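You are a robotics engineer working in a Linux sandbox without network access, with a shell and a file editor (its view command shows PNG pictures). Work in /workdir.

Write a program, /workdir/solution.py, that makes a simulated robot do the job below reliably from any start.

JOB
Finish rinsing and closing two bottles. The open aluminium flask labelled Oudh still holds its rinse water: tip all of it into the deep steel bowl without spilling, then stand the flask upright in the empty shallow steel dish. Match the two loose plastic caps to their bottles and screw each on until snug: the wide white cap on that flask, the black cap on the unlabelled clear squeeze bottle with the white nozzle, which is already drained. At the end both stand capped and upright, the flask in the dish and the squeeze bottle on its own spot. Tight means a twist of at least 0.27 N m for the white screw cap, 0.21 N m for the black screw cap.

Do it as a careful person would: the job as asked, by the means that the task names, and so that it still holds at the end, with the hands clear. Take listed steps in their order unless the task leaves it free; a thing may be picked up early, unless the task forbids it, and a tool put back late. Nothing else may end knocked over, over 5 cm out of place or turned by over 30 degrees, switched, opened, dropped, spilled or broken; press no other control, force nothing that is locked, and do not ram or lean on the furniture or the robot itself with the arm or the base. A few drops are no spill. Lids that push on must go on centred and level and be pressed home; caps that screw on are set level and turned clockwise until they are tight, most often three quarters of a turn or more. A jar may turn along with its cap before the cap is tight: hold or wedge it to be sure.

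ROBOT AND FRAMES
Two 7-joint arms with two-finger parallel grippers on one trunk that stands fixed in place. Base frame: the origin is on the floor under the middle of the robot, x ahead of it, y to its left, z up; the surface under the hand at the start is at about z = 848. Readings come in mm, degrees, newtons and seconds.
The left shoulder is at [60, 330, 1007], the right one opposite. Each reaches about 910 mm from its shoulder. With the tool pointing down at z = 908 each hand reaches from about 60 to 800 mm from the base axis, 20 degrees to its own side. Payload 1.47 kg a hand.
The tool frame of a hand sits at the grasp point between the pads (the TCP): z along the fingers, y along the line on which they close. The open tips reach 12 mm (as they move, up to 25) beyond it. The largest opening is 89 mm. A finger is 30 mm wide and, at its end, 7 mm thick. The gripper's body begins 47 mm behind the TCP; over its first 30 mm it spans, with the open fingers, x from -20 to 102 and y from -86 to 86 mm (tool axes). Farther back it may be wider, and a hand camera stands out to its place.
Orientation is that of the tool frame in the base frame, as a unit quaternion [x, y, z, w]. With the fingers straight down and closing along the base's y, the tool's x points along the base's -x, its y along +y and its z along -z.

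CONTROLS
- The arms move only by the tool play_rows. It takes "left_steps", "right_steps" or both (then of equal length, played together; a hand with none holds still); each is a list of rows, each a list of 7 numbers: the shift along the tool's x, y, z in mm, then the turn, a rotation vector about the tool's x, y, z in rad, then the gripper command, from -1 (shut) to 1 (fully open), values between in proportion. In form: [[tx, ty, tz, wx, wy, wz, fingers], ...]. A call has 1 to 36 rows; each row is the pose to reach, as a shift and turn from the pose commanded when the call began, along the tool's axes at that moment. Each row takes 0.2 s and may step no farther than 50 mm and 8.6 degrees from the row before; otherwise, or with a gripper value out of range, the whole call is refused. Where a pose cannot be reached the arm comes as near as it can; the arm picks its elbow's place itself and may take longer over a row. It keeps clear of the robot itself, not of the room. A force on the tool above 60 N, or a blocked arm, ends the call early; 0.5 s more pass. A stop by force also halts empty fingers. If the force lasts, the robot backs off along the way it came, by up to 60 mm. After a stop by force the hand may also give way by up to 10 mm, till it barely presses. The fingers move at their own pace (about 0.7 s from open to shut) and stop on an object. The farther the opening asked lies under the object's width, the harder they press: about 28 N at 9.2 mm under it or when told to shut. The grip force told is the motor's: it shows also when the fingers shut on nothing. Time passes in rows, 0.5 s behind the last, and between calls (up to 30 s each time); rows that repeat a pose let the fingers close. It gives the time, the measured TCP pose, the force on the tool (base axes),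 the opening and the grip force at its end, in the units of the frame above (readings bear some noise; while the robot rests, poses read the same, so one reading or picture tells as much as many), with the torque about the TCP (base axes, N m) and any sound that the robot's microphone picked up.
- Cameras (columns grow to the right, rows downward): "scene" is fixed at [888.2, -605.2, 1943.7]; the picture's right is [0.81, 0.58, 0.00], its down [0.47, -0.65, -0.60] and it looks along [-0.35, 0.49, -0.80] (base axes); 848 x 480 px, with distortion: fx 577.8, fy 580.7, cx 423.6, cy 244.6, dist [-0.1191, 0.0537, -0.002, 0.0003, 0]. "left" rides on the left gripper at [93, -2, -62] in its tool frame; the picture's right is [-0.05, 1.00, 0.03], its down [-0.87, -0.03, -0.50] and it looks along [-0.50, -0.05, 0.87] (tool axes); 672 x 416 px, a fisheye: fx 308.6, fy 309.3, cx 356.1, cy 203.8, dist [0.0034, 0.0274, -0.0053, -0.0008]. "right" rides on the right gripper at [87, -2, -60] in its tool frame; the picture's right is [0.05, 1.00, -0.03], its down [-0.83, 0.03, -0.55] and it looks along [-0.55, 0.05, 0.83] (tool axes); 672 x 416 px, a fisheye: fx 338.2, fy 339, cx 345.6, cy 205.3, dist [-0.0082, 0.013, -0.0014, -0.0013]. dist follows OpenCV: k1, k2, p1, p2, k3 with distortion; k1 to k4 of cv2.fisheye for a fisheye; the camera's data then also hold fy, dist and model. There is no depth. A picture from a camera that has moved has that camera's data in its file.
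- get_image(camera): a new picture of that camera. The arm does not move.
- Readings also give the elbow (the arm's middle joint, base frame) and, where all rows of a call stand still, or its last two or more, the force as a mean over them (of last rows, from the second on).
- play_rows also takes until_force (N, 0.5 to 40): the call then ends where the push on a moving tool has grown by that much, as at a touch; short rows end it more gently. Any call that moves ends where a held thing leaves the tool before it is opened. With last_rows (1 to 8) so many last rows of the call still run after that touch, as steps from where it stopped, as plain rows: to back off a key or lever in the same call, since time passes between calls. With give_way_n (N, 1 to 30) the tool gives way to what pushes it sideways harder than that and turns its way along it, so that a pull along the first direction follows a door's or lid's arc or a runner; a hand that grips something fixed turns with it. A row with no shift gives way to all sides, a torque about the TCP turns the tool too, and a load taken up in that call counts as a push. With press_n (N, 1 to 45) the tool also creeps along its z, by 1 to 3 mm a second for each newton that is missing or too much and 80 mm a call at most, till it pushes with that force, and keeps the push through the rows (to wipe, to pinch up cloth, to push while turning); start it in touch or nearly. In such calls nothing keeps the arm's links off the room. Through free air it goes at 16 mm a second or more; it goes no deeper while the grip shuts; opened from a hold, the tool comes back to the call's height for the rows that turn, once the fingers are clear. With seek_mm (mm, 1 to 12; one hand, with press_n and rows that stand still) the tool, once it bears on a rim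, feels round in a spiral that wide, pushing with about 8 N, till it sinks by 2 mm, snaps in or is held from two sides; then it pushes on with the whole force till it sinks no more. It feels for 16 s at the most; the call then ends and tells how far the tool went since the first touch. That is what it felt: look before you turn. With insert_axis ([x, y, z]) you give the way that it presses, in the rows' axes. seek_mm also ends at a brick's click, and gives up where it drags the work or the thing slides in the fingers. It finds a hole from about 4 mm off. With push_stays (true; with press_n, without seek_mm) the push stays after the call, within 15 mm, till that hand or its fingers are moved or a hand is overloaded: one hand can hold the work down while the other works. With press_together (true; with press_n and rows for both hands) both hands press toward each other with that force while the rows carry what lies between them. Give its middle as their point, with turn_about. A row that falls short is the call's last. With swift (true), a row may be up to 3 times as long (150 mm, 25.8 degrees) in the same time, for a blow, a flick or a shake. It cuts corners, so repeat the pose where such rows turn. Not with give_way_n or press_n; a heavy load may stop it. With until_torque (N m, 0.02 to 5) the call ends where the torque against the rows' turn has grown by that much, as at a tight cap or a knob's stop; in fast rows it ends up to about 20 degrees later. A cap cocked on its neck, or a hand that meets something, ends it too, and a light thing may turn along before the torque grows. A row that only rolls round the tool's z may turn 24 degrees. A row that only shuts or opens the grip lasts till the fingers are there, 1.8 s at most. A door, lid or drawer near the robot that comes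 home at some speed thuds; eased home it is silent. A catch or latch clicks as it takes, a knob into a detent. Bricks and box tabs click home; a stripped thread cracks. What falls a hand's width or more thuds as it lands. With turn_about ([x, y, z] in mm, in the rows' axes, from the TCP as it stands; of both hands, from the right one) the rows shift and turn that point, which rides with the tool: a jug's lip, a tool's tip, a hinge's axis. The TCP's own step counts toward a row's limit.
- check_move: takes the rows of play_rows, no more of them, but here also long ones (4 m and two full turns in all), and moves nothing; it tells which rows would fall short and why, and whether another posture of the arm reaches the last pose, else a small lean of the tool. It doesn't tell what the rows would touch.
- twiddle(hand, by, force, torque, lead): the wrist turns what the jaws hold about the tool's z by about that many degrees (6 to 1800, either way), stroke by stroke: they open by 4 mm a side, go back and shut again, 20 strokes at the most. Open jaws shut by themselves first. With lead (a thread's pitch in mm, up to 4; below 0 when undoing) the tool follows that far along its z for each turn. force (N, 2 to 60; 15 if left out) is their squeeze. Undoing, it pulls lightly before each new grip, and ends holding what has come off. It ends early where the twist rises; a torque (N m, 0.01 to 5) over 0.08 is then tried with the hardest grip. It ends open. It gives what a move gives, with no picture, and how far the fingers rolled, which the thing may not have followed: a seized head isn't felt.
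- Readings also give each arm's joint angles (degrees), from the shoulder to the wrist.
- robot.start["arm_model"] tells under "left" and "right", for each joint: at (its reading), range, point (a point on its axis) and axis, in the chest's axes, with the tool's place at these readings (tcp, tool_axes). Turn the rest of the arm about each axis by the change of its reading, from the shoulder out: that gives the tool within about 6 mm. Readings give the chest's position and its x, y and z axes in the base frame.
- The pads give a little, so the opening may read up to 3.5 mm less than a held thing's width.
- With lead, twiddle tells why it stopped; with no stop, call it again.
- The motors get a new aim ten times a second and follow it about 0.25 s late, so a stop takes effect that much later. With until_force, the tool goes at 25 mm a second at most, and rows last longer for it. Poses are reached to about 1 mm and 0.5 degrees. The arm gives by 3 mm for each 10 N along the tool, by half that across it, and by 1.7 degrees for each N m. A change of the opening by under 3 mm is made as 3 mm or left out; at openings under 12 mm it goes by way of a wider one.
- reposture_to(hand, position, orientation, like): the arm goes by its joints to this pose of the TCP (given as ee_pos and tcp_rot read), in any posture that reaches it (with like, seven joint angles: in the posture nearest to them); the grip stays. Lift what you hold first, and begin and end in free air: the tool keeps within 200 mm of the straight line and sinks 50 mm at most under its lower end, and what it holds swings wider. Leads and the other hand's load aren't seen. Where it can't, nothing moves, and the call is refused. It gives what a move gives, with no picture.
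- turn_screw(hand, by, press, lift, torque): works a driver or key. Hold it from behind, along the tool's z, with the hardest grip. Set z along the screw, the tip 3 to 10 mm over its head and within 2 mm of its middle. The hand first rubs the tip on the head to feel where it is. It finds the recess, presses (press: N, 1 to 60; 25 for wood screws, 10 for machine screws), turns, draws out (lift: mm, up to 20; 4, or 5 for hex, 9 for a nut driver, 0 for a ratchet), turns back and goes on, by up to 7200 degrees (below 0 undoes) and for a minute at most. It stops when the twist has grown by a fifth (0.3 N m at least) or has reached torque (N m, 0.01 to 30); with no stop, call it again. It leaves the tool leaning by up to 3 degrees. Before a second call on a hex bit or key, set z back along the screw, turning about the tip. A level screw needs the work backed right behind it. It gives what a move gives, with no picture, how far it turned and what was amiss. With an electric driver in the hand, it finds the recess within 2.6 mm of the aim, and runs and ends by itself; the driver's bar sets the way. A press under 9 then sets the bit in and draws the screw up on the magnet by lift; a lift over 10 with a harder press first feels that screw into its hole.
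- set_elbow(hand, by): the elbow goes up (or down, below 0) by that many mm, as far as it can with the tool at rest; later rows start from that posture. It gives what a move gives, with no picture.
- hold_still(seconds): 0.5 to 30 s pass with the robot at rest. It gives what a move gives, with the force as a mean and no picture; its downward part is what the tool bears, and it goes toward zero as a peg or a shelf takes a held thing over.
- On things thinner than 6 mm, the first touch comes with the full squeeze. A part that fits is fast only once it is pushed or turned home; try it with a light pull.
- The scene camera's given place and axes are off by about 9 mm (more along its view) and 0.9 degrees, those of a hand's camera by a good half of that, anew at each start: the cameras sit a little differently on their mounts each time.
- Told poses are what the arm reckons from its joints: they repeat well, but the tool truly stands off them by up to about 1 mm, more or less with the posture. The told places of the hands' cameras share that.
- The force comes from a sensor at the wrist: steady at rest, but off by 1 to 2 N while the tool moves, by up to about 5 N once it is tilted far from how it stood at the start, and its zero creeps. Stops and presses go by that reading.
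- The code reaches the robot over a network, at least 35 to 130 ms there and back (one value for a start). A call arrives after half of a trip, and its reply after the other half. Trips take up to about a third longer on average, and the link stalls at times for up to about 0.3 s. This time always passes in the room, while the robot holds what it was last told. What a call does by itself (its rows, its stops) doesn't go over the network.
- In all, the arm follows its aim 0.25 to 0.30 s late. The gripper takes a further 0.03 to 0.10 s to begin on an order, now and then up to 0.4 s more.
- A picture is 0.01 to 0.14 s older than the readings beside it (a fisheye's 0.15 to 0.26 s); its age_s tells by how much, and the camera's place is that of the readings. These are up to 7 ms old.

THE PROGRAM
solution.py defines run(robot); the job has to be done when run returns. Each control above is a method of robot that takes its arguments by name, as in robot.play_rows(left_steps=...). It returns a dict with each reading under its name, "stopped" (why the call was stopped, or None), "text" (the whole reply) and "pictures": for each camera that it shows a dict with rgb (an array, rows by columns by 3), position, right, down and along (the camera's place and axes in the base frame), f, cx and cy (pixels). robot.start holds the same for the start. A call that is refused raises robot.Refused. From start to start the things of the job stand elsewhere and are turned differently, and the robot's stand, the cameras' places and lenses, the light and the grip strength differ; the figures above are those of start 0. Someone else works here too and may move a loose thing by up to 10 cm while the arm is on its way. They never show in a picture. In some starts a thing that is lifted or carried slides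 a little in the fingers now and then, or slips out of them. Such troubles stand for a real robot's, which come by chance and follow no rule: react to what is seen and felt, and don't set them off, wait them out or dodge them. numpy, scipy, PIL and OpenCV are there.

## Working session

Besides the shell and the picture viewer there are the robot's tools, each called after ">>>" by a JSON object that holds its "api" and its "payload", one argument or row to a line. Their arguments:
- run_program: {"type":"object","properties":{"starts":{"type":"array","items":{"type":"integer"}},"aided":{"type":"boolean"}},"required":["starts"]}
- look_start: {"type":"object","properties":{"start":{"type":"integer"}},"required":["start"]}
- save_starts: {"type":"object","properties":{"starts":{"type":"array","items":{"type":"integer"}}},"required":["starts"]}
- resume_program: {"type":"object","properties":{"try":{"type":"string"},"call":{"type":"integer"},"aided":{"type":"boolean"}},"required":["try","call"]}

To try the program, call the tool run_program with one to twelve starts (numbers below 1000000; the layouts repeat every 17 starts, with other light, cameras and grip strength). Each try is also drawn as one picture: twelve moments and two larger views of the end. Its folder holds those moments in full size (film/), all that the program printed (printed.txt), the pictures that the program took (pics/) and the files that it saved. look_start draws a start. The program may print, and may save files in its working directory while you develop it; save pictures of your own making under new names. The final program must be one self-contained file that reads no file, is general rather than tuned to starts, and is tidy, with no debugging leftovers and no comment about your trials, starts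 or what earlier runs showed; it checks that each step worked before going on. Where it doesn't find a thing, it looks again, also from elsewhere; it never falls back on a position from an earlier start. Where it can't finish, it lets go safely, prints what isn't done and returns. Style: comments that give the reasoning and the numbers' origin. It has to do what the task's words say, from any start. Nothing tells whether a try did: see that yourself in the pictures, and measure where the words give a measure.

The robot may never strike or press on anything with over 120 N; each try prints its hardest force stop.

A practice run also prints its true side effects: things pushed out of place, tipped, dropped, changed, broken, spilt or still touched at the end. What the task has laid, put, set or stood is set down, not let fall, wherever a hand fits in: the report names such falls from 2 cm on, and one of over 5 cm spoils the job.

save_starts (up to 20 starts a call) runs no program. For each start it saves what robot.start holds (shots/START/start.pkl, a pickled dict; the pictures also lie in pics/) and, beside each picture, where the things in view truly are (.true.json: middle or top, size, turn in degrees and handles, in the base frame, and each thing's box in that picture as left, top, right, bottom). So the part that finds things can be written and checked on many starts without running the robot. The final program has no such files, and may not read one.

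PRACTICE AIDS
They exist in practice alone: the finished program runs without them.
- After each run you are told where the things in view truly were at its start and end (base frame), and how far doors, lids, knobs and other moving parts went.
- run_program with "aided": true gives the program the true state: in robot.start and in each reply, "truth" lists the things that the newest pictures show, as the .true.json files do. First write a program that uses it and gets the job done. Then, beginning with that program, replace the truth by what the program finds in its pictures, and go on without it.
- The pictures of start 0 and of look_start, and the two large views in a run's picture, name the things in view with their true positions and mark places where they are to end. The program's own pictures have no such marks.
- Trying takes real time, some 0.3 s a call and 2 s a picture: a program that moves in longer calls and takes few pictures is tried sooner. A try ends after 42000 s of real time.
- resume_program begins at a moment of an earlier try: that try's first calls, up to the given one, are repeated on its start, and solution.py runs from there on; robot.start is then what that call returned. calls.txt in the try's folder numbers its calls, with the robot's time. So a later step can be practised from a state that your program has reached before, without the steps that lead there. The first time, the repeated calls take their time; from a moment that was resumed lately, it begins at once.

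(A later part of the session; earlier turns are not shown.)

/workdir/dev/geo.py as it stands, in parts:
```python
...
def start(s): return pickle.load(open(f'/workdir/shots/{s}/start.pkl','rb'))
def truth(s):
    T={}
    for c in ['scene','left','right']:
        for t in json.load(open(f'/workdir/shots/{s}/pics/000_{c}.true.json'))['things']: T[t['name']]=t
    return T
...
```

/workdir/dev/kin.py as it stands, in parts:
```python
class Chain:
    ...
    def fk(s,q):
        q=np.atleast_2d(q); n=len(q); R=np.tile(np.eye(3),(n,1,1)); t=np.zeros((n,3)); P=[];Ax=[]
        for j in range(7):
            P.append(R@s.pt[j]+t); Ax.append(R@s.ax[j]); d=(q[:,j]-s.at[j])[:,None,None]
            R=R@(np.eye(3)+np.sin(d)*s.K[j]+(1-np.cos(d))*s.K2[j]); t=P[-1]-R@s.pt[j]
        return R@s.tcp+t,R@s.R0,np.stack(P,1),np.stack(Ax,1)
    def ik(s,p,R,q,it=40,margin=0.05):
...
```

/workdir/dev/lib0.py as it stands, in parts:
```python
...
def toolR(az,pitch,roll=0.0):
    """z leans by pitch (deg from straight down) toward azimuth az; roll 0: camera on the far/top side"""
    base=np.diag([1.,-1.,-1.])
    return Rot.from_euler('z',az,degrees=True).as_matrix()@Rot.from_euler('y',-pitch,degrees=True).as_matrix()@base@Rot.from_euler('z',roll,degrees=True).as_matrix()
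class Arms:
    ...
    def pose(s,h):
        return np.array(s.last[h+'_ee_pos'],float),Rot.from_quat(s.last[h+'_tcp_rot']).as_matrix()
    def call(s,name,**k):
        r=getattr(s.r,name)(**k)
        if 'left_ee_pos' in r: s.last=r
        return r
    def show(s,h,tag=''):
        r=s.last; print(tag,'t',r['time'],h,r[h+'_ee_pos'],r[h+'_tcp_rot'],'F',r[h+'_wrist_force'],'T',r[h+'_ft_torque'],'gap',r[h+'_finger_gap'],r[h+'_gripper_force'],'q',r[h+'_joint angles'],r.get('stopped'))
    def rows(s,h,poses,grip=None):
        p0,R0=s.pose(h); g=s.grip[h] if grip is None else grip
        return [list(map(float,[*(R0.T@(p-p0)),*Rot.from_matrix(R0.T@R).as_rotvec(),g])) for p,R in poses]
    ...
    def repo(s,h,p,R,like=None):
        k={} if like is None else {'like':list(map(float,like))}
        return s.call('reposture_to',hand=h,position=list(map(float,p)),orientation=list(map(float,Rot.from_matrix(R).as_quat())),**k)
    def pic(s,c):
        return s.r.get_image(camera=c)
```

```bash
cd /workdir; ls shots/0 shots/0/pics; cat shots/0/pics/000_scene.true.json | head -c 5000; echo; cat dev/mont.py
```

```text
shots/0:
pics
start.pkl

shots/0/pics:
000_left.json
000_left.png
000_left.true.json
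000_right.json
000_right.png
000_right.true.json
000_scene.json
000_scene.png
000_scene.true.json
{"time_s": 0.0, "things": [{"name": "aluminium flask", "centre": [703.0, 102.0, 781.0], "size": [58.0, 58.0, 123.0], "yaw": 97.0, "tilt": 0, "foot_top_z": [719.0, 842.0], "box": [531, 300, 560, 343]}, {"name": "steel wash bowl", "centre": [639.0, -26.0, 752.0], "size": [116.0, 113.0, 65.0], "yaw": 17.0, "tilt": 0, "foot_top_z": [719.0, 784.0], "box": [468, 322, 520, 376]}, {"name": "steel drip dish", "centre": [815.0, 95.0, 728.0], "size": [100.0, 100.0, 17.0], "yaw": 97.0, "tilt": 0, "foot_top_z": [719.0, 737.0], "box": [562, 337, 605, 376]}, {"name": "plain plastic bottle", "centre": [421.0, -153.0, 895.0], "size": [46.0, 46.0, 92.0], "yaw": 97.0, "tilt": 0, "foot_top_z": [849.0, 941.0], "box": [368, 296, 391, 330]}, {"name": "white nozzle", "centre": [421.0, -153.0, 941.0], "size": [20.0, 20.0, 22.0], "yaw": 97.0, "tilt": 0, "foot_top_z": [930.0, 952.0], "box": [373, 294, 382, 303]}, {"name": "roller plug", "centre": [386.0, -66.0, 855.0], "size": [12.0, 12.0, 16.0], "yaw": -37.0, "tilt": 80, "foot_top_z": [846.0, 864.0], "box": [388, 282, 395, 289]}, {"name": "roll-on bottle", "centre": [349.0, 30.0, 882.0], "size": [18.0, 18.0, 66.0], "yaw": 97.0, "tilt": 0, "foot_top_z": [849.0, 915.0], "box": [400, 232, 408, 254]}, {"name": "black screw cap", "centre": [497.0, -194.0, 862.0], "size": [26.0, 26.0, 26.0], "yaw": 97.0, "tilt": 0, "foot_top_z": [849.0, 875.0], "box": [389, 343, 403, 359]}, {"name": "oil pump", "centre": [294.0, 441.0, 908.0], "handles": [[280.0, 439.0, 918.0]], "moves": "slides", "axis": [0.0, 0.0, -1.0], "now": -0.0, "shut_open": [0.0, 13.0], "box": [470, 121, 505, 142]}, {"name": "atomiser button", "centre": [449.0, 311.0, 817.0], "handles": [[449.0, 311.0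, 823.0]], "moves": "slides", "axis": [0.0, 0.0, -1.0], "now": -0.0, "shut_open": [0.0, 6.0], "box": [498, 203, 504, 210]}, {"name": "glass stirring rod", "centre": [276.0, 288.0, 779.0], "size": [6.0, 6.0, 130.0], "yaw": 46.0, "tilt": 31, "foot_top_z": [722.0, 836.0], "box": [437, 176, 455, 198]}, {"name": "steel tumbler", "centre": [266.0, 278.0, 754.0], "size": [53.0, 53.0, 70.0], "yaw": 46.0, "tilt": 0, "foot_top_z": [719.0, 789.0], "box": [426, 184, 445, 214]}, {"name": "rose water atomiser", "centre": [449.0, 311.0, 762.0], "size": [38.0, 38.0, 86.0], "yaw": 127.0, "tilt": 0, "foot_top_z": [719.0, 805.0], "box": [491, 207, 507, 235]}]}
import sys,cv2,numpy as np
# mont.py cols scale files...
cols=int(sys.argv[1]); sc=float(sys.argv[2]); ims=[cv2.imread(f) for f in sys.argv[3:]]
h=max(i.shape[0] for i in ims); w=max(i.shape[1] for i in ims)
out=[]
for f,i in zip(sys.argv[3:],ims):
    i=cv2.copyMakeBorder(i,0,h-i.shape[0],0,w-i.shape[1],0); i=cv2.resize(i,None,fx=sc,fy=sc,interpolation=cv2.INTER_AREA if sc<1 else cv2.INTER_CUBIC)
    cv2.putText(i,'/'.join(f.split('/')[-3::2])[-34:],(3,12),0,.42,(0,255,255)); out.append(i)
while len(out)%cols: out.append(out[0]*0)
cv2.imwrite('/workdir/dev/m.png',np.vstack([np.hstack(out[i:i+cols]) for i in range(0,len(out),cols)]))
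```

```bash
cd /workdir; python dev/mont.py 2 1 shots/0/pics/000_scene.png shots/3/pics/000_scene.png shots/0/pics/000_left.png shots/3/pics/000_left.png shots/0/pics/000_right.png shots/3/pics/000_right.png; cat dev/e4.py dev/e3.py | head -150
```

```text
def short(A,h,tag=''):
    r=A.last; p,R=A.pose(h); o='left' if h=='right' else 'right'
    print(tag,'t',r['time'],p,'yaw %.1f'%np.degrees(np.arctan2(R[1,0],R[0,0])),'F',r[h+'_wrist_force'],'T',r[h+'_ft_torque'],'gap',r[h+'_finger_gap'],r[h+'_gripper_force'],'| F',r[o+'_wrist_force'],'T',r[o+'_ft_torque'],r[o+'_finger_gap'],r.get('stopped'),{k:v for k,v in r.items() if not k.startswith(('left_','right_','chest','text','time','stopped','pictures','truth','left joints','right joints'))})
def run(robot):
    A=Arms(robot); st=pickle.loads(bytes.fromhex(ST)); A.ch={h:Chain(st,h) for h in ('left','right')}
    print('arm_model' in robot.start)
    F=np.array([425,-167,727.]); C=np.array([508,-283,723.]); h='right'; o='left'
    p,R=A.pose(h); A.line(h,p+Z*100)
    go(A,h,C+Z*200,toolR(-40,0)); A.fingers(h,55)
    A.line(h,C+Z*60); A.pic(h); A.line(h,C+Z*27,step=10); A.fingers(h,0); short(A,h,'cap'); A.pic(h)
    A.line(h,C+Z*200); tr(A.pic(h),'white screw cap')
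    Ro=toolR(-80,86); g=F+Z*54-Ro[:,2]*8
    go(A,o,g-Ro[:,2]*80+Z*120,Ro); A.line(o,g-Ro[:,2]*80); A.line(o,g,step=15); A.show(o); A.fingers(o,0); A.show(o); A.pic(o)
    A.line(h,F+Z*200); A.line(h,F+Z*155,step=10); short(A,h,'above'); A.pic(h); A.pic(o)
    for a in (-90,-60,-30,30,60,90,120,150):
        print(a,robot.check_move(right_steps=[[0,0,20,0,0,0,-1],[0,0,20,0,0,float(np.radians(a)),-1]])['text'])
    A.line(h,F+Z*125,step=2,until_force=4); short(A,h,'touch'); A.pic(h); tr(A.pic(o),'white screw cap')
    for k in range(7):
        for j in range(4):
            r=A.call('play_rows',right_steps=[[0,0,0,0,0,float(np.radians(5*i)),-1] for i in range(1,5)],press_n=5,until_torque=0.3); short(A,h,f'turn{k}.{j}')
            if r['stopped']: break
        tr(A.pic(o),'white screw cap')
        if r['stopped']: break
        A.fingers(h,44); short(A,h,'open'); p,R=A.pose(h); A.line(h,p,toolR(-40,0)); A.fingers(h,0); short(A,h,'shut')
    A.fingers(h,50); p,R=A.pose(h); A.line(h,p+Z*80); A.pic(o); A.pic(h)
def run(robot):
    A=Arms(robot); A.ch={h:Chain(robot.start,h) for h in ('left','right')}
    F=np.array([534,-194,723.]); B=np.array([618,-90,788.]); h='right'
    R=toolR(-20,75); g=F+55*Z
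    go(A,'left',[560,130,960],toolR(-80,60))
    go(A,h,g-R[:,2]*80+Z*150,R)
    A.line(h,g-R[:,2]*80); A.show(h); weigh(A,h,'empty')
    A.line(h,g,step=15); A.show(h); A.pic(h)
    A.fingers(h,0); A.show(h)
    A.line(h,g+Z*20,step=10); weigh(A,h,'full'); tr(A.pic(h),'aluminium flask')
    A.line(h,g+Z*90,step=20); weigh(A,h,'full')
    m0=R.T@Z
    def pose(rho):
        Rr=R@Rot.from_euler('z',-rho,degrees=True).as_matrix(); m=Rr@m0
        th=np.arccos(np.clip(m[2],-1,1)); u=np.array([m[0],m[1],0]); u/=np.linalg.norm(u)
        dn=np.cos(th)*u-np.sin(th)*Z
        H=np.interp(np.degrees(th),[0,45,70,90,110,140],[140,95,50,30,30,45])
        lip=B+H*Z-10*u
        return lip-13*dn-68*m,Rr,np.degrees(th)
    A.line(h,*pose(7)[:2],step=20)
    rho=7
    for nxt in (35,55,70,80,90,100,110,120,130,140,150):
        P=[pose(x)[:2] for x in np.linspace(rho,nxt,int((nxt-rho)/2.5)+1)[1:]]; rho=nxt
        r=A.call('play_rows',right_steps=A.rows(h,P)); A.show(h,f'{pose(rho)[2]:.0f}')
        weigh(A,h); A.pic('left'); weigh(A,h)
        if nxt in (90,130): A.pic(h)
    P=[pose(x)[:2] for x in np.linspace(rho,7,30)[1:]]
    r=A.call('play_rows',right_steps=A.rows(h,P))
    A.line(h,g+Z*90,R); weigh(A,h,'after'); tr(A.pic(h),'aluminium flask')
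    D=np.array([425,-167,723.])
    A.line(h,D+Z*145); A.line(h,D+Z*70); r=A.line(h,D+Z*50,step=3,until_force=3); A.show(h); print(r['text'][-300:])
    A.fingers(h,89); p,_=A.pose(h); A.line(h,p-R[:,2]*40+Z*100); tr(A.pic(h),'aluminium flask')
```

View /workdir/dev/m.png

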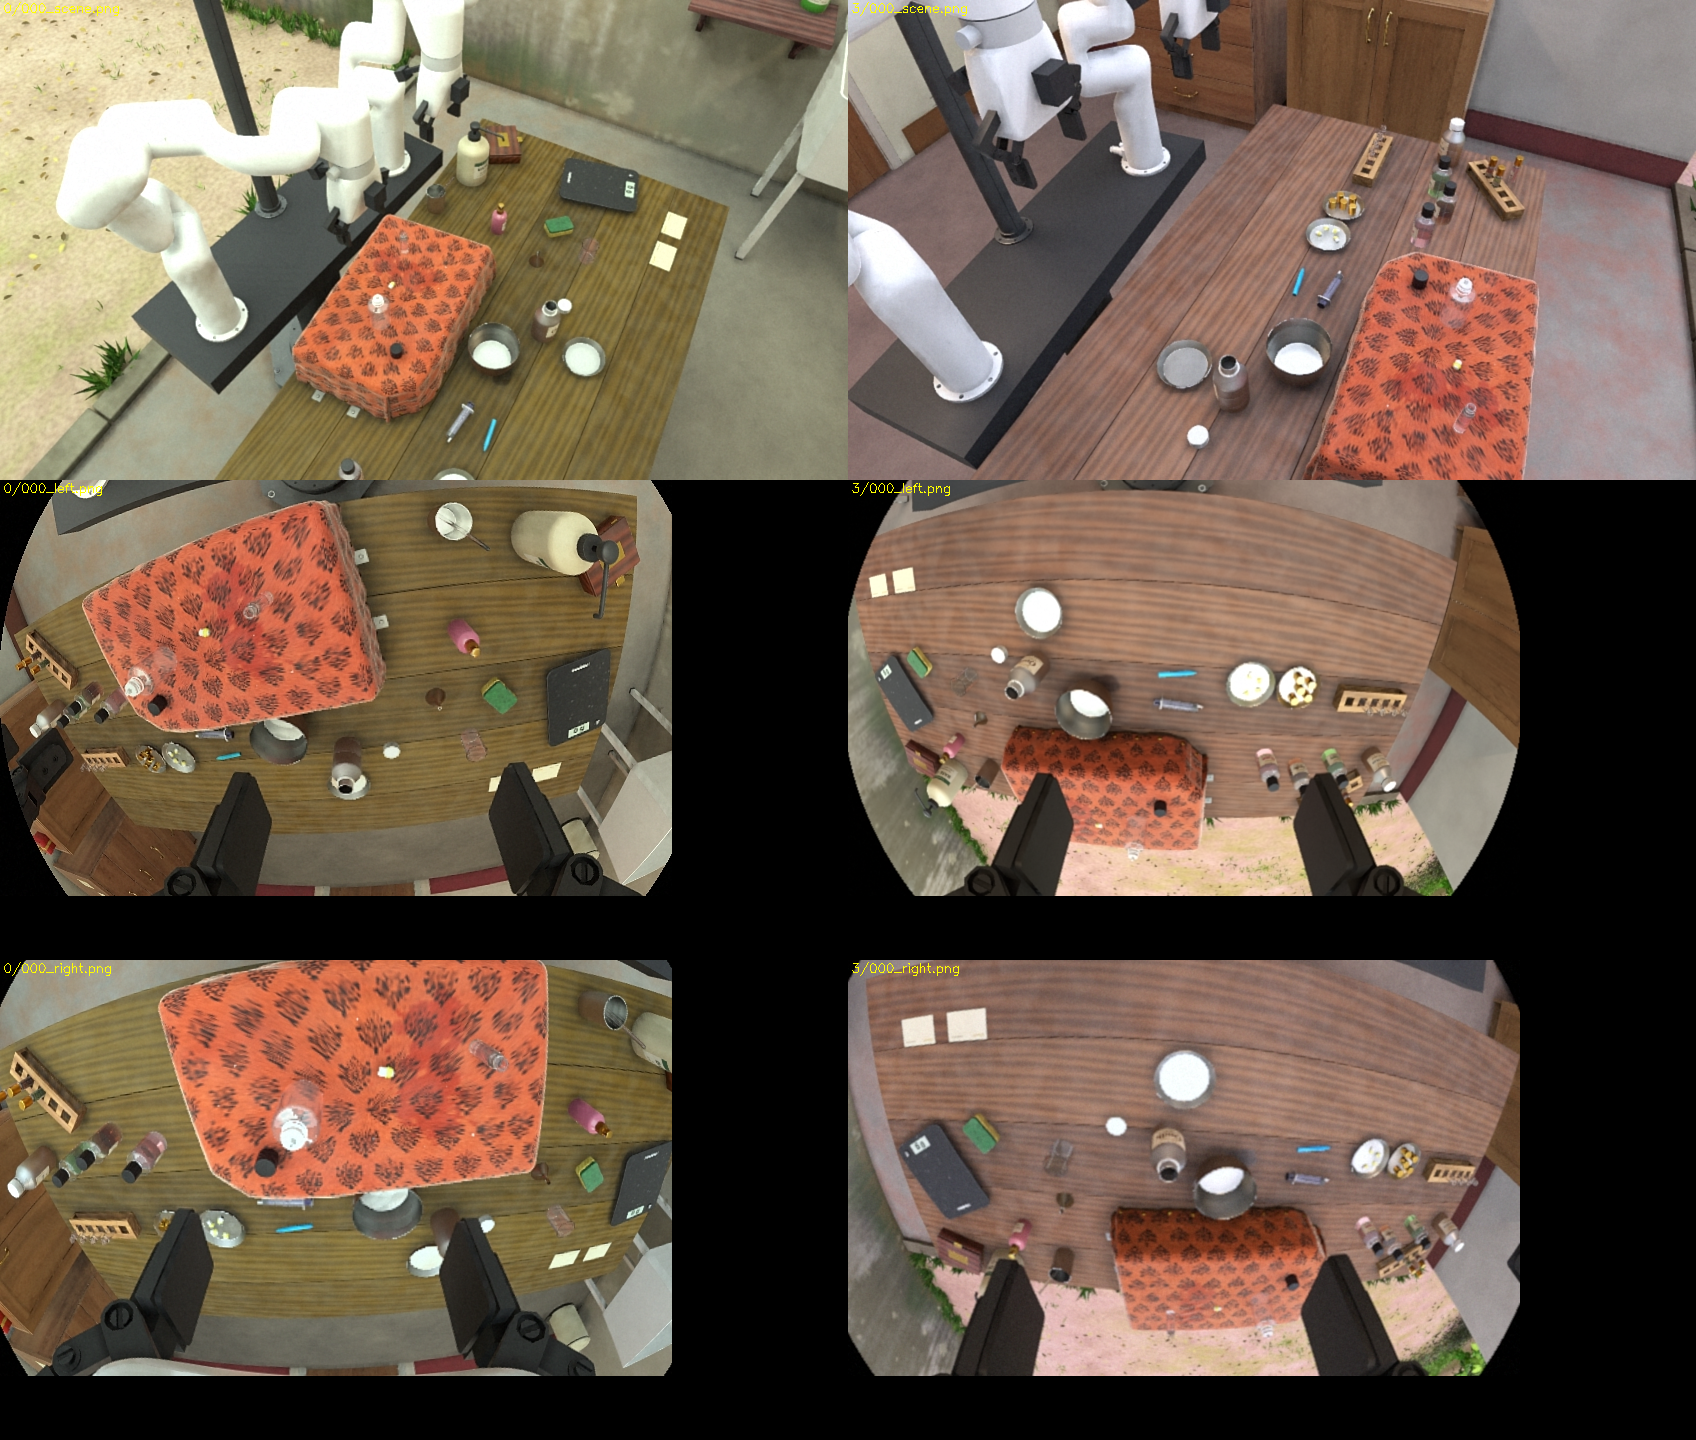

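```bash
cd /workdir; cat > dev/t.py <<'E'
import sys; sys.path.insert(0,'dev')
from geo import *
for s in [0,1,4,5,6,9,12,13,14,15,2,3,7,8,10,11,16]:
    T=truth(s); st=start(s)
    def c(n):
        return '%4d,%4d'%tuple(T[n]['centre'][:2]) if n in T else '    -    '
    print('%2d'%s,'F',c('aluminium flask'),'B',c('steel wash bowl'),'D',c('steel drip dish'),'S',c('plain plastic bottle'),'k',c('black screw cap'),'w',c('white screw cap'),'tz',T['aluminium flask']['foot_top_z'][0],'yaw',T['aluminium flask']['yaw'],T['plain plastic bottle']['yaw'] if 'plain plastic bottle' in T else '', 'L',np.round(st['left_ee_pos']),'R',np.round(st['right_ee_pos']),'ch',st['chest position'])
names=set()
for s in range(17): names|=set(truth(s))
print(names)
print(start(0)['arm_model']['left']['range'])
E
python dev/t.py; cat runs/012_start8/printed.txt | head -30; ls runs/012_start8
```

```text
 0 F  703, 102 B  639, -26 D  815,  95 S  421,-153 k  497,-194 w     -     tz 719.0 yaw 97.0 97.0 L [ 359.  158. 1156.] R [ 372. -121. 1118.] ch [-0.1, -0.0, 1007.1]
 1 F  740,  70 B  705, -69 D  852,  63 S  459,-185 k  534,-227 w     -     tz 708.0 yaw 97.0 97.0 L [ 372.  123. 1158.] R [ 336. -202. 1148.] ch [-0.1, 0.1, 1007.0]
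 4 F  727,  16 B  649,-117 D  834, -15 S  396,-169 k  425,-555 w     -     tz 711.0 yaw 84.0 84.0 L [ 364.  144. 1180.] R [ 421. -288. 1125.] ch [-0.0, 0.2, 1007.1]
 5 F  704, 102 B  682, -67 D  815,  91 S  414,-143 k  488,-188 w     -     tz 724.0 yaw 95.0 95.0 L [ 356.  163. 1190.] R [ 362. -151. 1220.] ch [0.3, -0.0, 1007.0]
 6 F  706,  28 B  616,-144 D  813,  -5 S  373,-154 k  436,-212 w     -     tz 718.0 yaw 83.0 83.0 L [ 374.  117. 1170.] R [ 344. -186. 1187.] ch [0.0, -0.1, 1007.1]
 9 F  689,  60 B  633,-102 D  799,  43 S  385,-169 k  494,-456 w     -     tz 711.0 yaw 92.0 92.0 L [ 378.  102. 1126.] R [ 347. -181. 1119.] ch [0.0, 0.3, 1006.9]
12 F  719,  69 B  644, -56 D  827,  40 S  391,-122 k  456,-179 w     -     tz 714.0 yaw 85.0 85.0 L [ 365.  141. 1141.] R [ 345. -185. 1214.] ch [0.1, -0.1, 1007.1]
13 F  692,  82 B  584, -95 D  801,  56 S  370,-120 k  454,-416 w     -     tz 705.0 yaw 87.0 87.0 L [ 376.  109. 1112.] R [ 353. -169. 1121.] ch [0.1, -0.1, 1007.0]
14 F  691,  58 B  603, -54 D  799,  30 S  367,-140 k  446,-436 w     -     tz 718.0 yaw 86.0 86.0 L [ 369.  129. 1209.] R [ 359. -157. 1138.] ch [-0.0, 0.1, 1007.1]
15 F  700,  75 B  663, -53 D  811,  65 S  412,-173 k  486,-217 w     -     tz 718.0 yaw 95.0 95.0 L [ 353.  168. 1137.] R [ 365. -142. 1119.] ch [-0.1, 0.1, 1007.0]
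 2 F  557,-153 B  581, -10 D  447,-136 S  862,  74 k     -     w     -     tz 714.0 yaw -89.0 -89.0 L [ 362.  150. 1134.] R [ 341. -193. 1219.] ch [0.1, 0.1, 1006.9]
 3 F  534,-194 B  618, -90 D  425,-167 S  858,   4 k     -     w     -     tz 723.0 yaw -94.0 -94.0 L [ 379.  103. 1193.] R [ 335. -202. 1212.] ch [-0.0, 0.1, 1007.0]
 7 F  523,-148 B  557,  22 D  414,-124 S  840,  61 k     -     w     -     tz 718.0 yaw -92.0 -92.0 L [ 368.  133. 1122.] R [ 359. -156. 1193.] ch [0.0, 0.1, 1007.1]
 8 F  546,-170 B  599, -38 D  436,-147 S  861,  43 k     -     w     -     tz 706.0 yaw -91.0 -91.0 L [ 372.  123. 1183.] R [ 332. -208. 1129.] ch [0.2, -0.1, 1007.0]
10 F  542, -99 B  634,  57 D  432, -78 S  853, 119 k     -     w     -     tz 721.0 yaw -90.0 -90.0 L [ 367.  137. 1187.] R [ 357. -162. 1218.] ch [0.1, 0.1, 1007.2]
11 F  580,-101 B  622,  11 D  468, -94 S  861, 154 k     -     w     -     tz 724.0 yaw -83.0 -83.0 L [ 345.  186. 1216.] R [ 358. -158. 1189.] ch [0.0, -0.3, 1007.1]
16 F  528,-156 B  603, -19 D  418,-136 S  837,  65 k     -     w     -     tz 713.0 yaw -90.0 -90.0 L [ 363.  149. 1203.] R [ 354. -169. 1145.] ch [0.1, -0.2, 1007.2]
{'aluminium flask', 'atomiser button', 'black screw cap', 'roller plug', 'roll-on bottle', 'steel tumbler', 'rose water atomiser', 'oil pump', 'plain plastic bottle', 'felt pen', 'steel drip dish', 'white nozzle', 'pump bottle', 'steel wash bowl', 'attar stock bottle', 'glass stirring rod'}
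[[-175.0, 175.0], [-116.0, 118.0], [-175.0, 175.0], [-3.0, 181.0], [-175.0, 175.0], [-95.0, 178.0], [-175.0, 175.0]]
start [ 546.5 -170.   837.6] yaw -30.0 [0.3, -0.3, 1.4] [0.02, -0.01, 0.0] 28.2  {'arm_model': {'left': {'at': [47.07, -16.25, -10.54, 97.56, -2.95, 98.4, -143.5], 'range': [[-175.0, 175.0], [-116.0, 118.0], [-175.0, 175.0], [-3.0, 181.0], [-175.0, 175.0], [-95.0, 178.0], [-175.0, 175.0]], 'point': [[60.0, 330.0, 0.0], [60.0, 330.0, 0.0], [4.2, 390.0, 281.3], [44.9, 360.3, 295.7], [310.5, 168.7, 422.4], [310.5, 168.7, 422.4], [371.6, 123.4, 325.5]], 'axis': [[0.0, 0.0, -1.0], [0.7322, 0.6811, 0.0], [0.1906, -0.2049, -0.9601], [0.6003, 0.7982, -0.0512], [-0.7951, 0.5886, -0.1464], [0.595, 0.8037, -0.0004], [0.0, 0.0005, 1.0]], 'slides': [False, False, False, False, False, False, False], 'tcp': [371.6, 123.3, 175.7], 'tool_axes': [[-1.0, 0.0003, 0.0], [0.0003, 1.0, -0.0005], [0.0, -0.0005, -1.0]]}, 'right': {'at': [67.48, -39.46, -26.66, 119.59, -16.66, 96.42, -135.65], 'range': [[-175.0, 175.0], [-116.0, 118.0], [-175.0, 175.0], [-3.0, 181.0], [-175.0, 175.0], [-95.0, 178.0], [-175.0, 175.0]], 'point': [[60.0, -330.0, 0.0], [60.0, -330.0, 0.0], [-11.3, -502.0, 226.2], [24.3, -477.6, 256.0], [277.2, -261.4, 368.4], [277.2, -261.4, 368.4], [331.6, -208.2, 271.4]], 'axis': [[0.0, 0.0, 1.0], [-0.9237, 0.3831, 0.0], [-0.2435, -0.5871, 0.772], [-0.6928, 0.6623, 0.2852], [0.7104, 0.6947, 0.1126], [-0.6992, 0.715, 0.0003], [0.0004, 0.0007, -1.0]], 'slides': [False, False, False, False, False, False, False], 'tcp': [331.6, -208.1, 121.6], 'tool_axes': [[-1.0, -0.0002, -0.0004], [-0.0002, 1.0, 0.0007], [0.0004, 0.0007, -1.0]]}}}
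lift [ 545.  -170.4  874.6] yaw -29.9 [0.1, -0.3, -1.0] [0.04, 0.02, 0.0] 28.2  {}
None
carry [ 436.9 -146.7  877.3] yaw -30.0 [0.0, -0.2, -0.1] [0.04, 0.0, 0.0] 0.0 stopped in row 3 (right hand): the held thing left {}
stopped in row 3 (right hand): the held thing left the tool; the commanded pose is now the measured one
hold [ 437.  -146.6  877.1] yaw -30.0 [0.0, -0.3, -0.3] [0.05, 0.0, -0.01] 0.0  {}
   truth {'name': 'aluminium flask', 'centre': [564.0, -171.0, 735.0], 'size': [58.0, 58.0, 123.0], 'yaw': -98.0, 'tilt': 90, 'foot_top_z': [696.0, 774.0]}
hold [ 436.9 -146.6  877.1] yaw -30.0 [-0.1, -0.3, 0.0] [0.04, -0.02, 0.0] 0.0  {}
   truth {'name': 'aluminium flask', 'centre': [564.0, -171.0, 735.0], 'size': [58.0, 58.0, 123.0], 'yaw': -98.0, 'tilt': 90, 'foot_top_z': [696.0, 774.0]}
calls.txt
film
film.png
pics
printed.txt
solution.py
```

```bash
cd /workdir; cat > dev/e10.py <<'E'
def posture(A,h,p,R,q0):
    c=A.ch[h]; q,e=c.ik(np.array(p,float),R,q0); return np.degrees(q[0]),e[0]
def run(robot):
    A=Arms(robot); A.ch={h:Chain(robot.start,h) for h in ('left','right')}
    A.call('play_rows',right_steps=A.rows('right',[(A.pose('right')[0]+(np.array([300,-400,1150])-A.pose('right')[0])*i/8,A.pose('right')[1]) for i in range(1,9)]))
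    for h,s in (('left',1),('right',-1)):
        for x,y,z,az,p in [(430,170,1060,-90,20),(380,60,1060,0,35),(520,120,1080,-20,65),(730,90,1060,-25,40),(640,230,1060,-80,45),(600,80,1060,60,20)]:
            R=toolR(s*az,p); P=np.array([x,s*y,z],float); c=A.ch[h]
            rng=np.random.default_rng(0); q0=rng.uniform(c.lim[:,0],c.lim[:,1],(100,7))*[.4,.3,.1,1,.4,1,1]
            q,e=c.ik(P,R,q0); q=q[e<1]; q=q[np.argmin(np.abs(q[:,2])*2+np.abs(q[:,4])+np.abs(q[:,0])*.3)]
            try: A.repo(h,P,R,np.degrees(q))
            except robot.Refused as ex: print(ex); continue
            A.pic(h)
            if robot.start.get('v'): A.show(h)
        A.repo(h,[300,s*400,1150],toolR(0,0))
E
cd dev; cat lib0.py kin.py com.py e10.py > ../solution.py; cd ..; cat > dev/t.py <<'E'
import sys; sys.path.insert(0,'dev'); sys.path.insert(0,'.')
from geo import *
from solution import *
st=start(0)
for h,s in (('left',1),('right',-1)):
    c=Chain(st,h)
    for x,y,z,az,p in [(430,170,1060,-90,20),(380,60,1060,0,35),(520,120,1080,-20,65),(730,90,1060,-25,40),(640,230,1060,-80,45),(600,80,1060,60,20),(300,400,1150,0,0)]:
        R=toolR(s*az,p); P=np.array([x,s*y,z],float)
        rng=np.random.default_rng(0); q0=rng.uniform(c.lim[:,0],c.lim[:,1],(100,7))*[.4,.3,.1,1,.4,1,1]
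        q,e=c.ik(P,R,q0); q=q[e<1]; n=len(q); q=q[np.argmin(np.abs(q[:,2])*2+np.abs(q[:,4])+np.abs(q[:,0])*.3)]
        print(h,n,np.degrees(q).round(),c.fk(q)[2][0,3].round())
E
python dev/t.py
```

```text
left 62 [ 13. -20.  -1. 124.  20.  72. -83.] [  13.  342. 1301.]
left 71 [ 52. -29.  -0. 139. -35.  52.  69.] [1.000e+00 4.050e+02 1.289e+03]
left 68 [  4. -21.  21. 154.   1. -19.   8.] [  -0.  315. 1298.]
left 62 [ 19.  20.  -0.  93.   8.  27. -12.] [ 202.  280. 1264.]
left 52 [  -5.   16.   -1.   92.   47.   75. -100.] [ 190.  342. 1275.]
left 56 [ 33.  24.  -0.  71. -20.  85.  95.] [ 202.  238. 1252.]
left 59 [-16. -41.  -0. 121.  -0. 100. -16.] [ -85.  288. 1264.]
right 62 [ 13. -20.  -1. 124.  20.  72. -83.] [  13. -342. 1301.]
right 71 [ 52. -29.  -0. 139. -35.  52.  69.] [ 1.000e+00 -4.050e+02  1.289e+03]
right 68 [  4. -21.  21. 154.   1. -19.   8.] [  -0. -315. 1298.]
right 62 [ 19.  20.  -0.  93.   8.  27. -12.] [ 202. -280. 1264.]
right 52 [  -5.   16.   -1.   92.   47.   75. -100.] [ 190. -342. 1275.]
right 56 [ 33.  24.  -0.  72. -20.  85.  95.] [ 202. -238. 1252.]
right 59 [-16. -41.  -0. 121.  -0. 100. -16.] [ -85. -288. 1264.]
```

>>> {"api": "run_program", "payload": {
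  "starts": [0,1,2,3,4,7,11,13]
}}

```text
start 0: the program ran to its end; ended at 43 s after 27 calls; force stops 0; side effects: none; picture: runs/013_start0/film.png
truly, at the start (base frame, mm): aluminium flask middle [703.0, 102.0, 781.0], turned 97.0 degrees; steel wash bowl middle [639.0, -26.0, 752.0], turned 17.0 degrees; steel drip dish middle [815.0, 95.0, 728.0], turned 97.0 degrees; plain plastic bottle middle [421.0, -153.0, 895.0], turned 97.0 degrees; white nozzle middle [421.0, -153.0, 941.0], turned 97.0 degrees; roller plug middle [386.0, -66.0, 855.0], turned -37.0 degrees; roll-on bottle middle [349.0, 30.0, 882.0], turned 97.0 degrees; black screw cap middle [497.0, -194.0, 862.0], turned 97.0 degrees; oil pump middle [294.0, 441.0, 908.0], slid to -0.0 (shut 0.0, open 13.0); atomiser button middle [449.0, 311.0, 817.0], slid to -0.0 (shut 0.0, open 6.0); glass stirring rod middle [276.0, 288.0, 779.0], turned 46.0 degrees; steel tumbler middle [266.0, 278.0, 754.0], turned 46.0 degrees; rose water atomiser middle [449.0, 311.0, 762.0], turned 127.0 degrees
truly, at the end (base frame, mm): aluminium flask middle [703.0, 102.0, 781.0], turned 97.0 degrees; steel wash bowl middle [639.0, -26.0, 752.0], turned 17.0 degrees; steel drip dish middle [815.0, 95.0, 728.0], turned 97.0 degrees; plain plastic bottle middle [421.0, -153.0, 895.0], turned 97.0 degrees; oil pump middle [294.0, 441.0, 908.0], slid to -0.0 (shut 0.0, open 13.0); white nozzle middle [421.0, -153.0, 941.0], turned 97.0 degrees; pump bottle middle [280.0, 439.0, 801.0], turned 97.0 degrees; atomiser button middle [449.0, 311.0, 817.0], slid to -0.0 (shut 0.0, open 6.0); glass stirring rod middle [276.0, 288.0, 779.0], turned 46.0 degrees; black screw cap middle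 [497.0, -194.0, 862.0], turned 97.0 degrees; steel tumbler middle [266.0, 278.0, 754.0], turned 46.0 degrees; black screw cap middle [555.0, -429.0, 813.0], turned 100.0 degrees; black screw cap middle [536.0, -522.0, 813.0], turned 98.0 degrees; rose water atomiser middle [449.0, 311.0, 762.0], turned 127.0 degrees; gift case lid middle [295.0, 592.0, 755.0], turned to -0.0 degrees (shut 0.0, open 105.0)
truly, parts that move: oil pump slides from 0 (shut) to 13 (open) mm: -0 at the start, -0 to -0 on the way, -0 at the end; atomiser button slides from 0 (shut) to 6 (open) mm: -0 at the start, -0 to -0 on the way, -0 at the end; syringe plunger slides from 0 (shut) to 58 (open) mm: -0 at the start, -0 to -0 on the way, -0 at the end; gift case lid turns from 0 (shut) to 105 (open) degrees: -0 at the start, -0 to -0 on the way, -0 at the end

start 1: the program ran to its end; ended at 43 s after 27 calls; force stops 0; side effects: none; picture: runs/013_start1/film.png
truly, at the start (base frame, mm): aluminium flask middle [740.0, 70.0, 769.0], turned 97.0 degrees; steel wash bowl middle [705.0, -69.0, 741.0], turned -71.0 degrees; steel drip dish middle [852.0, 63.0, 717.0], turned 97.0 degrees; plain plastic bottle middle [459.0, -185.0, 884.0], turned 97.0 degrees; white nozzle middle [459.0, -185.0, 930.0], turned 97.0 degrees; roll-on bottle middle [386.0, -3.0, 871.0], turned 97.0 degrees; roller plug middle [423.0, -99.0, 844.0], turned -37.0 degrees; black screw cap middle [534.0, -227.0, 851.0], turned 97.0 degrees; oil pump middle [331.0, 408.0, 897.0], slid to -0.0 (shut 0.0, open 13.0); glass stirring rod middle [382.0, 271.0, 767.0], turned 131.0 degrees; atomiser button middle [523.0, 314.0, 806.0], slid to -0.0 (shut 0.0, open 6.0); steel tumbler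 middle [392.0, 260.0, 743.0], turned 131.0 degrees
truly, at the end (base frame, mm): aluminium flask middle [740.0, 70.0, 769.0], turned 97.0 degrees; steel wash bowl middle [705.0, -69.0, 741.0], turned -71.0 degrees; steel drip dish middle [852.0, 63.0, 717.0], turned 97.0 degrees; plain plastic bottle middle [459.0, -185.0, 884.0], turned 97.0 degrees; oil pump middle [331.0, 408.0, 897.0], slid to -0.0 (shut 0.0, open 13.0); white nozzle middle [459.0, -185.0, 930.0], turned 97.0 degrees; pump bottle middle [317.0, 407.0, 790.0], turned 97.0 degrees; glass stirring rod middle [382.0, 271.0, 767.0], turned 131.0 degrees; black screw cap middle [534.0, -227.0, 851.0], turned 97.0 degrees; atomiser button middle [523.0, 314.0, 806.0], slid to -0.0 (shut 0.0, open 6.0); gift case lid middle [316.0, 559.0, 744.0], turned to -0.0 degrees (shut 0.0, open 105.0); steel tumbler middle [392.0, 260.0, 743.0], turned 131.0 degrees; roller plug middle [423.0, -99.0, 844.0], turned -37.0 degrees
truly, parts that move: oil pump slides from 0 (shut) to 13 (open) mm: -0 at the start, -0 to -0 on the way, -0 at the end; atomiser button slides from 0 (shut) to 6 (open) mm: -0 at the start, -0 to -0 on the way, -0 at the end; gift case lid turns from 0 (shut) to 105 (open) degrees: -0 at the start, -0 to -0 on the way, -0 at the end; syringe plunger slides from 0 (shut) to 58 (open) mm: -0 at the start, -0 to -0 on the way, -0 at the end

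start 2: the program ran to its end; ended at 44 s after 27 calls; force stops 0; side effects: none; picture: runs/013_start2/film.png
truly, at the start (base frame, mm): aluminium flask middle [557.0, -153.0, 775.0], turned -89.0 degrees; steel wash bowl middle [581.0, -10.0, 747.0], turned 106.0 degrees; steel drip dish middle [447.0, -136.0, 723.0], turned -89.0 degrees; plain plastic bottle middle [862.0, 74.0, 890.0], turned -89.0 degrees
truly, at the end (base frame, mm): aluminium flask middle [557.0, -153.0, 775.0], turned -89.0 degrees; steel wash bowl middle [581.0, -10.0, 747.0], turned 106.0 degrees; steel drip dish middle [447.0, -136.0, 723.0], turned -89.0 degrees; plain plastic bottle middle [862.0, 74.0, 890.0], turned -89.0 degrees
truly, parts that move: syringe plunger slides from 0 (shut) to 58 (open) mm: -0 at the start, -0 to -0 on the way, -0 at the end; atomiser button slides from 0 (shut) to 6 (open) mm: -0 at the start, -0 to -0 on the way, -0 at the end; oil pump slides from 0 (shut) to 13 (open) mm: -0 at the start, -0 to -0 on the way, -0 at the end

start 3: the program ran to its end; ended at 43 s after 27 calls; force stops 0; side effects: none; picture: runs/013_start3/film.png
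truly, at the start (base frame, mm): aluminium flask middle [534.0, -194.0, 784.0], turned -94.0 degrees; steel wash bowl middle [618.0, -90.0, 756.0], turned -107.0 degrees; steel drip dish middle [425.0, -167.0, 732.0], turned -94.0 degrees; plain plastic bottle middle [858.0, 4.0, 899.0], turned -94.0 degrees
truly, at the end (base frame, mm): aluminium flask middle [534.0, -194.0, 784.0], turned -94.0 degrees; steel wash bowl middle [618.0, -90.0, 756.0], turned -107.0 degrees; steel drip dish middle [425.0, -167.0, 732.0], turned -94.0 degrees; plain plastic bottle middle [858.0, 4.0, 899.0], turned -94.0 degrees
truly, parts that move: syringe plunger slides from 0 (shut) to 58 (open) mm: -0 at the start, -0 to -0 on the way, -0 at the end; atomiser button slides from 0 (shut) to 6 (open) mm: -0 at the start, -0 to -0 on the way, -0 at the end

start 4: the program ran to its end; ended at 43 s after 27 calls; force stops 0; side effects: none; picture: runs/013_start4/film.png
truly, at the start (base frame, mm): aluminium flask middle [727.0, 16.0, 772.0], turned 84.0 degrees; steel wash bowl middle [649.0, -117.0, 743.0], turned 65.0 degrees; steel drip dish middle [834.0, -15.0, 719.0], turned 84.0 degrees; plain plastic bottle middle [396.0, -169.0, 886.0], turned 84.0 degrees; white nozzle middle [396.0, -169.0, 932.0], turned 84.0 degrees; black screw cap middle [460.0, -227.0, 854.0], turned 84.0 degrees; roll-on bottle middle [366.0, 25.0, 874.0], turned 84.0 degrees; roller plug middle [380.0, -77.0, 847.0], turned -50.0 degrees; black screw cap middle [464.0, -468.0, 804.0], turned 87.0 degrees; oil pump middle [404.0, 438.0, 899.0], slid to -0.0 (shut 0.0, open 13.0); black screw cap middle [425.0, -555.0, 804.0], turned 85.0 degrees; attar stock bottle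 middle [464.0, -468.0, 756.0], turned 87.0 degrees; atomiser button middle [549.0, 242.0, 808.0], slid to -0.0 (shut 0.0, open 6.0)
truly, at the end (base frame, mm): aluminium flask middle [727.0, 16.0, 772.0], turned 84.0 degrees; steel wash bowl middle [649.0, -117.0, 743.0], turned 65.0 degrees; steel drip dish middle [834.0, -15.0, 719.0], turned 84.0 degrees; plain plastic bottle middle [396.0, -169.0, 886.0], turned 84.0 degrees; oil pump middle [404.0, 438.0, 899.0], slid to -0.0 (shut 0.0, open 13.0); white nozzle middle [396.0, -169.0, 932.0], turned 84.0 degrees; black screw cap middle [460.0, -227.0, 854.0], turned 84.0 degrees; pump bottle middle [390.0, 440.0, 793.0], turned 84.0 degrees; black screw cap middle [464.0, -468.0, 804.0], turned 87.0 degrees; glass stirring rod middle [331.0, 336.0, 770.0], turned 122.0 degrees; black screw cap middle [425.0, -555.0, 804.0], turned 85.0 degrees; steel tumbler middle [339.0, 323.0, 746.0], turned 122.0 degrees; attar stock bottle middle [464.0, -468.0, 756.0], turned 87.0 degrees; black screw cap middle [445.0, -647.0, 804.0], turned 84.0 degrees; gold cap middle [292.0, -666.0, 785.0], turned 136.0 degrees; attar stock bottle middle [425.0, -555.0, 756.0], turned 85.0 degrees
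truly, parts that move: oil pump slides from 0 (shut) to 13 (open) mm: -0 at the start, -0 to -0 on the way, -0 at the end; atomiser button slides from 0 (shut) to 6 (open) mm: -0 at the start, -0 to -0 on the way, -0 at the end; syringe plunger slides from 0 (shut) to 58 (open) mm: -0 at the start, -0 to -0 on the way, -0 at the end

start 7: the program ran to its end; ended at 42 s after 27 calls; force stops 0; side effects: none; picture: runs/013_start7/film.png
truly, at the start (base frame, mm): aluminium flask middle [523.0, -148.0, 780.0], turned -92.0 degrees; steel wash bowl middle [557.0, 22.0, 751.0], turned -60.0 degrees; steel drip dish middle [414.0, -124.0, 727.0], turned -92.0 degrees; plain plastic bottle middle [840.0, 61.0, 894.0], turned -92.0 degrees; felt pen middle [537.0, 143.0, 722.0], turned 6.0 degrees
truly, at the end (base frame, mm): aluminium flask middle [523.0, -148.0, 780.0], turned -92.0 degrees; steel wash bowl middle [557.0, 22.0, 751.0], turned -60.0 degrees; steel drip dish middle [414.0, -124.0, 727.0], turned -92.0 degrees; plain plastic bottle middle [840.0, 61.0, 894.0], turned -92.0 degrees; tester card middle [310.0, -511.0, 718.0], turned -92.0 degrees
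truly, parts that move: syringe plunger slides from 0 (shut) to 58 (open) mm: -0 at the start, -0 to -0 on the way, -0 at the end; atomiser button slides from 0 (shut) to 6 (open) mm: -0 at the start, -0 to -0 on the way, -0 at the end; oil pump slides from 0 (shut) to 13 (open) mm: -0 at the start, -0 to -0 on the way, -0 at the end

start 11: the program ran to its end; ended at 44 s after 27 calls; force stops 0; side effects: none; picture: runs/013_start11/film.png
truly, at the start (base frame, mm): aluminium flask middle [580.0, -101.0, 785.0], turned -83.0 degrees; steel wash bowl middle [622.0, 11.0, 756.0], turned 131.0 degrees; steel drip dish middle [468.0, -94.0, 732.0], turned -83.0 degrees; plain plastic bottle middle [861.0, 154.0, 899.0], turned -83.0 degrees
truly, at the end (base frame, mm): aluminium flask middle [580.0, -101.0, 785.0], turned -83.0 degrees; steel wash bowl middle [622.0, 11.0, 756.0], turned 131.0 degrees; steel drip dish middle [468.0, -94.0, 732.0], turned -83.0 degrees; plain plastic bottle middle [861.0, 154.0, 899.0], turned -83.0 degrees
truly, parts that move: syringe plunger slides from 0 (shut) to 58 (open) mm: -0 at the start, -0 to -0 on the way, -0 at the end; atomiser button slides from 0 (shut) to 6 (open) mm: -0 at the start, -0 to -0 on the way, -0 at the end; oil pump slides from 0 (shut) to 13 (open) mm: -0 at the start, -0 to -0 on the way, -0 at the end

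start 13: the program ran to its end; ended at 42 s after 27 calls; force stops 0; side effects: none; picture: runs/013_start13/film.png
truly, at the start (base frame, mm): aluminium flask middle [692.0, 82.0, 767.0], turned 87.0 degrees; steel wash bowl middle [584.0, -95.0, 738.0], turned 74.0 degrees; steel drip dish middle [801.0, 56.0, 714.0], turned 87.0 degrees; plain plastic bottle middle [370.0, -120.0, 881.0], turned 87.0 degrees; white nozzle middle [370.0, -120.0, 927.0], turned 87.0 degrees; roll-on bottle middle [331.0, 72.0, 868.0], turned 87.0 degrees; black screw cap middle [437.0, -174.0, 848.0], turned 87.0 degrees; roller plug middle [350.0, -29.0, 841.0], turned -47.0 degrees; black screw cap middle [454.0, -416.0, 799.0], turned 90.0 degrees; glass stirring rod middle [310.0, 342.0, 765.0], turned 130.0 degrees; atomiser button middle [426.0, 402.0, 803.0], slid to -0.0 (shut 0.0, open 6.0); oil pump middle [348.0, 487.0, 894.0], slid to -0.0 (shut 0.0, open 13.0); steel tumbler middle [319.0, 331.0, 740.0], turned 130.0 degrees
truly, at the end (base frame, mm): aluminium flask middle [692.0, 82.0, 767.0], turned 87.0 degrees; steel wash bowl middle [584.0, -95.0, 738.0], turned 74.0 degrees; steel drip dish middle [801.0, 56.0, 714.0], turned 87.0 degrees; plain plastic bottle middle [370.0, -120.0, 881.0], turned 87.0 degrees; oil pump middle [348.0, 487.0, 894.0], slid to -0.0 (shut 0.0, open 13.0); white nozzle middle [370.0, -120.0, 927.0], turned 87.0 degrees; atomiser button middle [426.0, 402.0, 803.0], slid to -0.0 (shut 0.0, open 6.0); black screw cap middle [454.0, -416.0, 799.0], turned 90.0 degrees; black screw cap middle [419.0, -504.0, 799.0], turned 88.0 degrees; pump bottle middle [334.0, 487.0, 787.0], turned 87.0 degrees; glass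 stirring rod middle [310.0, 342.0, 765.0], turned 130.0 degrees; black screw cap middle [437.0, -174.0, 848.0], turned 87.0 degrees; steel tumbler middle [319.0, 331.0, 740.0], turned 130.0 degrees; black screw cap middle [444.0, -595.0, 799.0], turned 87.0 degrees; rose water atomiser middle [426.0, 402.0, 748.0], turned 87.0 degrees; gold cap middle [282.0, -618.0, 780.0], turned 81.0 degrees
truly, parts that move: atomiser button slides from 0 (shut) to 6 (open) mm: -0 at the start, -0 to -0 on the way, -0 at the end; oil pump slides from 0 (shut) to 13 (open) mm: -0 at the start, -0 to -0 on the way, -0 at the end; syringe plunger slides from 0 (shut) to 58 (open) mm: -0 at the start, -0 to -0 on the way, -0 at the end
```

```bash
cd /workdir; ls runs/013_start0/pics | tr '\n' ' '; cat runs/013_start*/printed.txt; python dev/mont.py 3 0.9 $(ls runs/013_start0/pics/*.png | grep -v 000_ | head -6) $(ls runs/013_start2/pics/*.png | grep -v 000_| head -6)
```

```text
000_left.json 000_left.png 000_right.json 000_right.png 000_scene.json 000_scene.png 003_left.json 003_left.png 006_left.json 006_left.png 008_left.json 008_left.png 010_left.json 010_left.png 013_left.json 013_left.png 015_left.json 015_left.png 019_right.json 019_right.png 022_right.json 022_right.png 024_right.json 024_right.png 027_right.json 027_right.png 029_right.json 029_right.png 032_right.json 032_right.png 
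```

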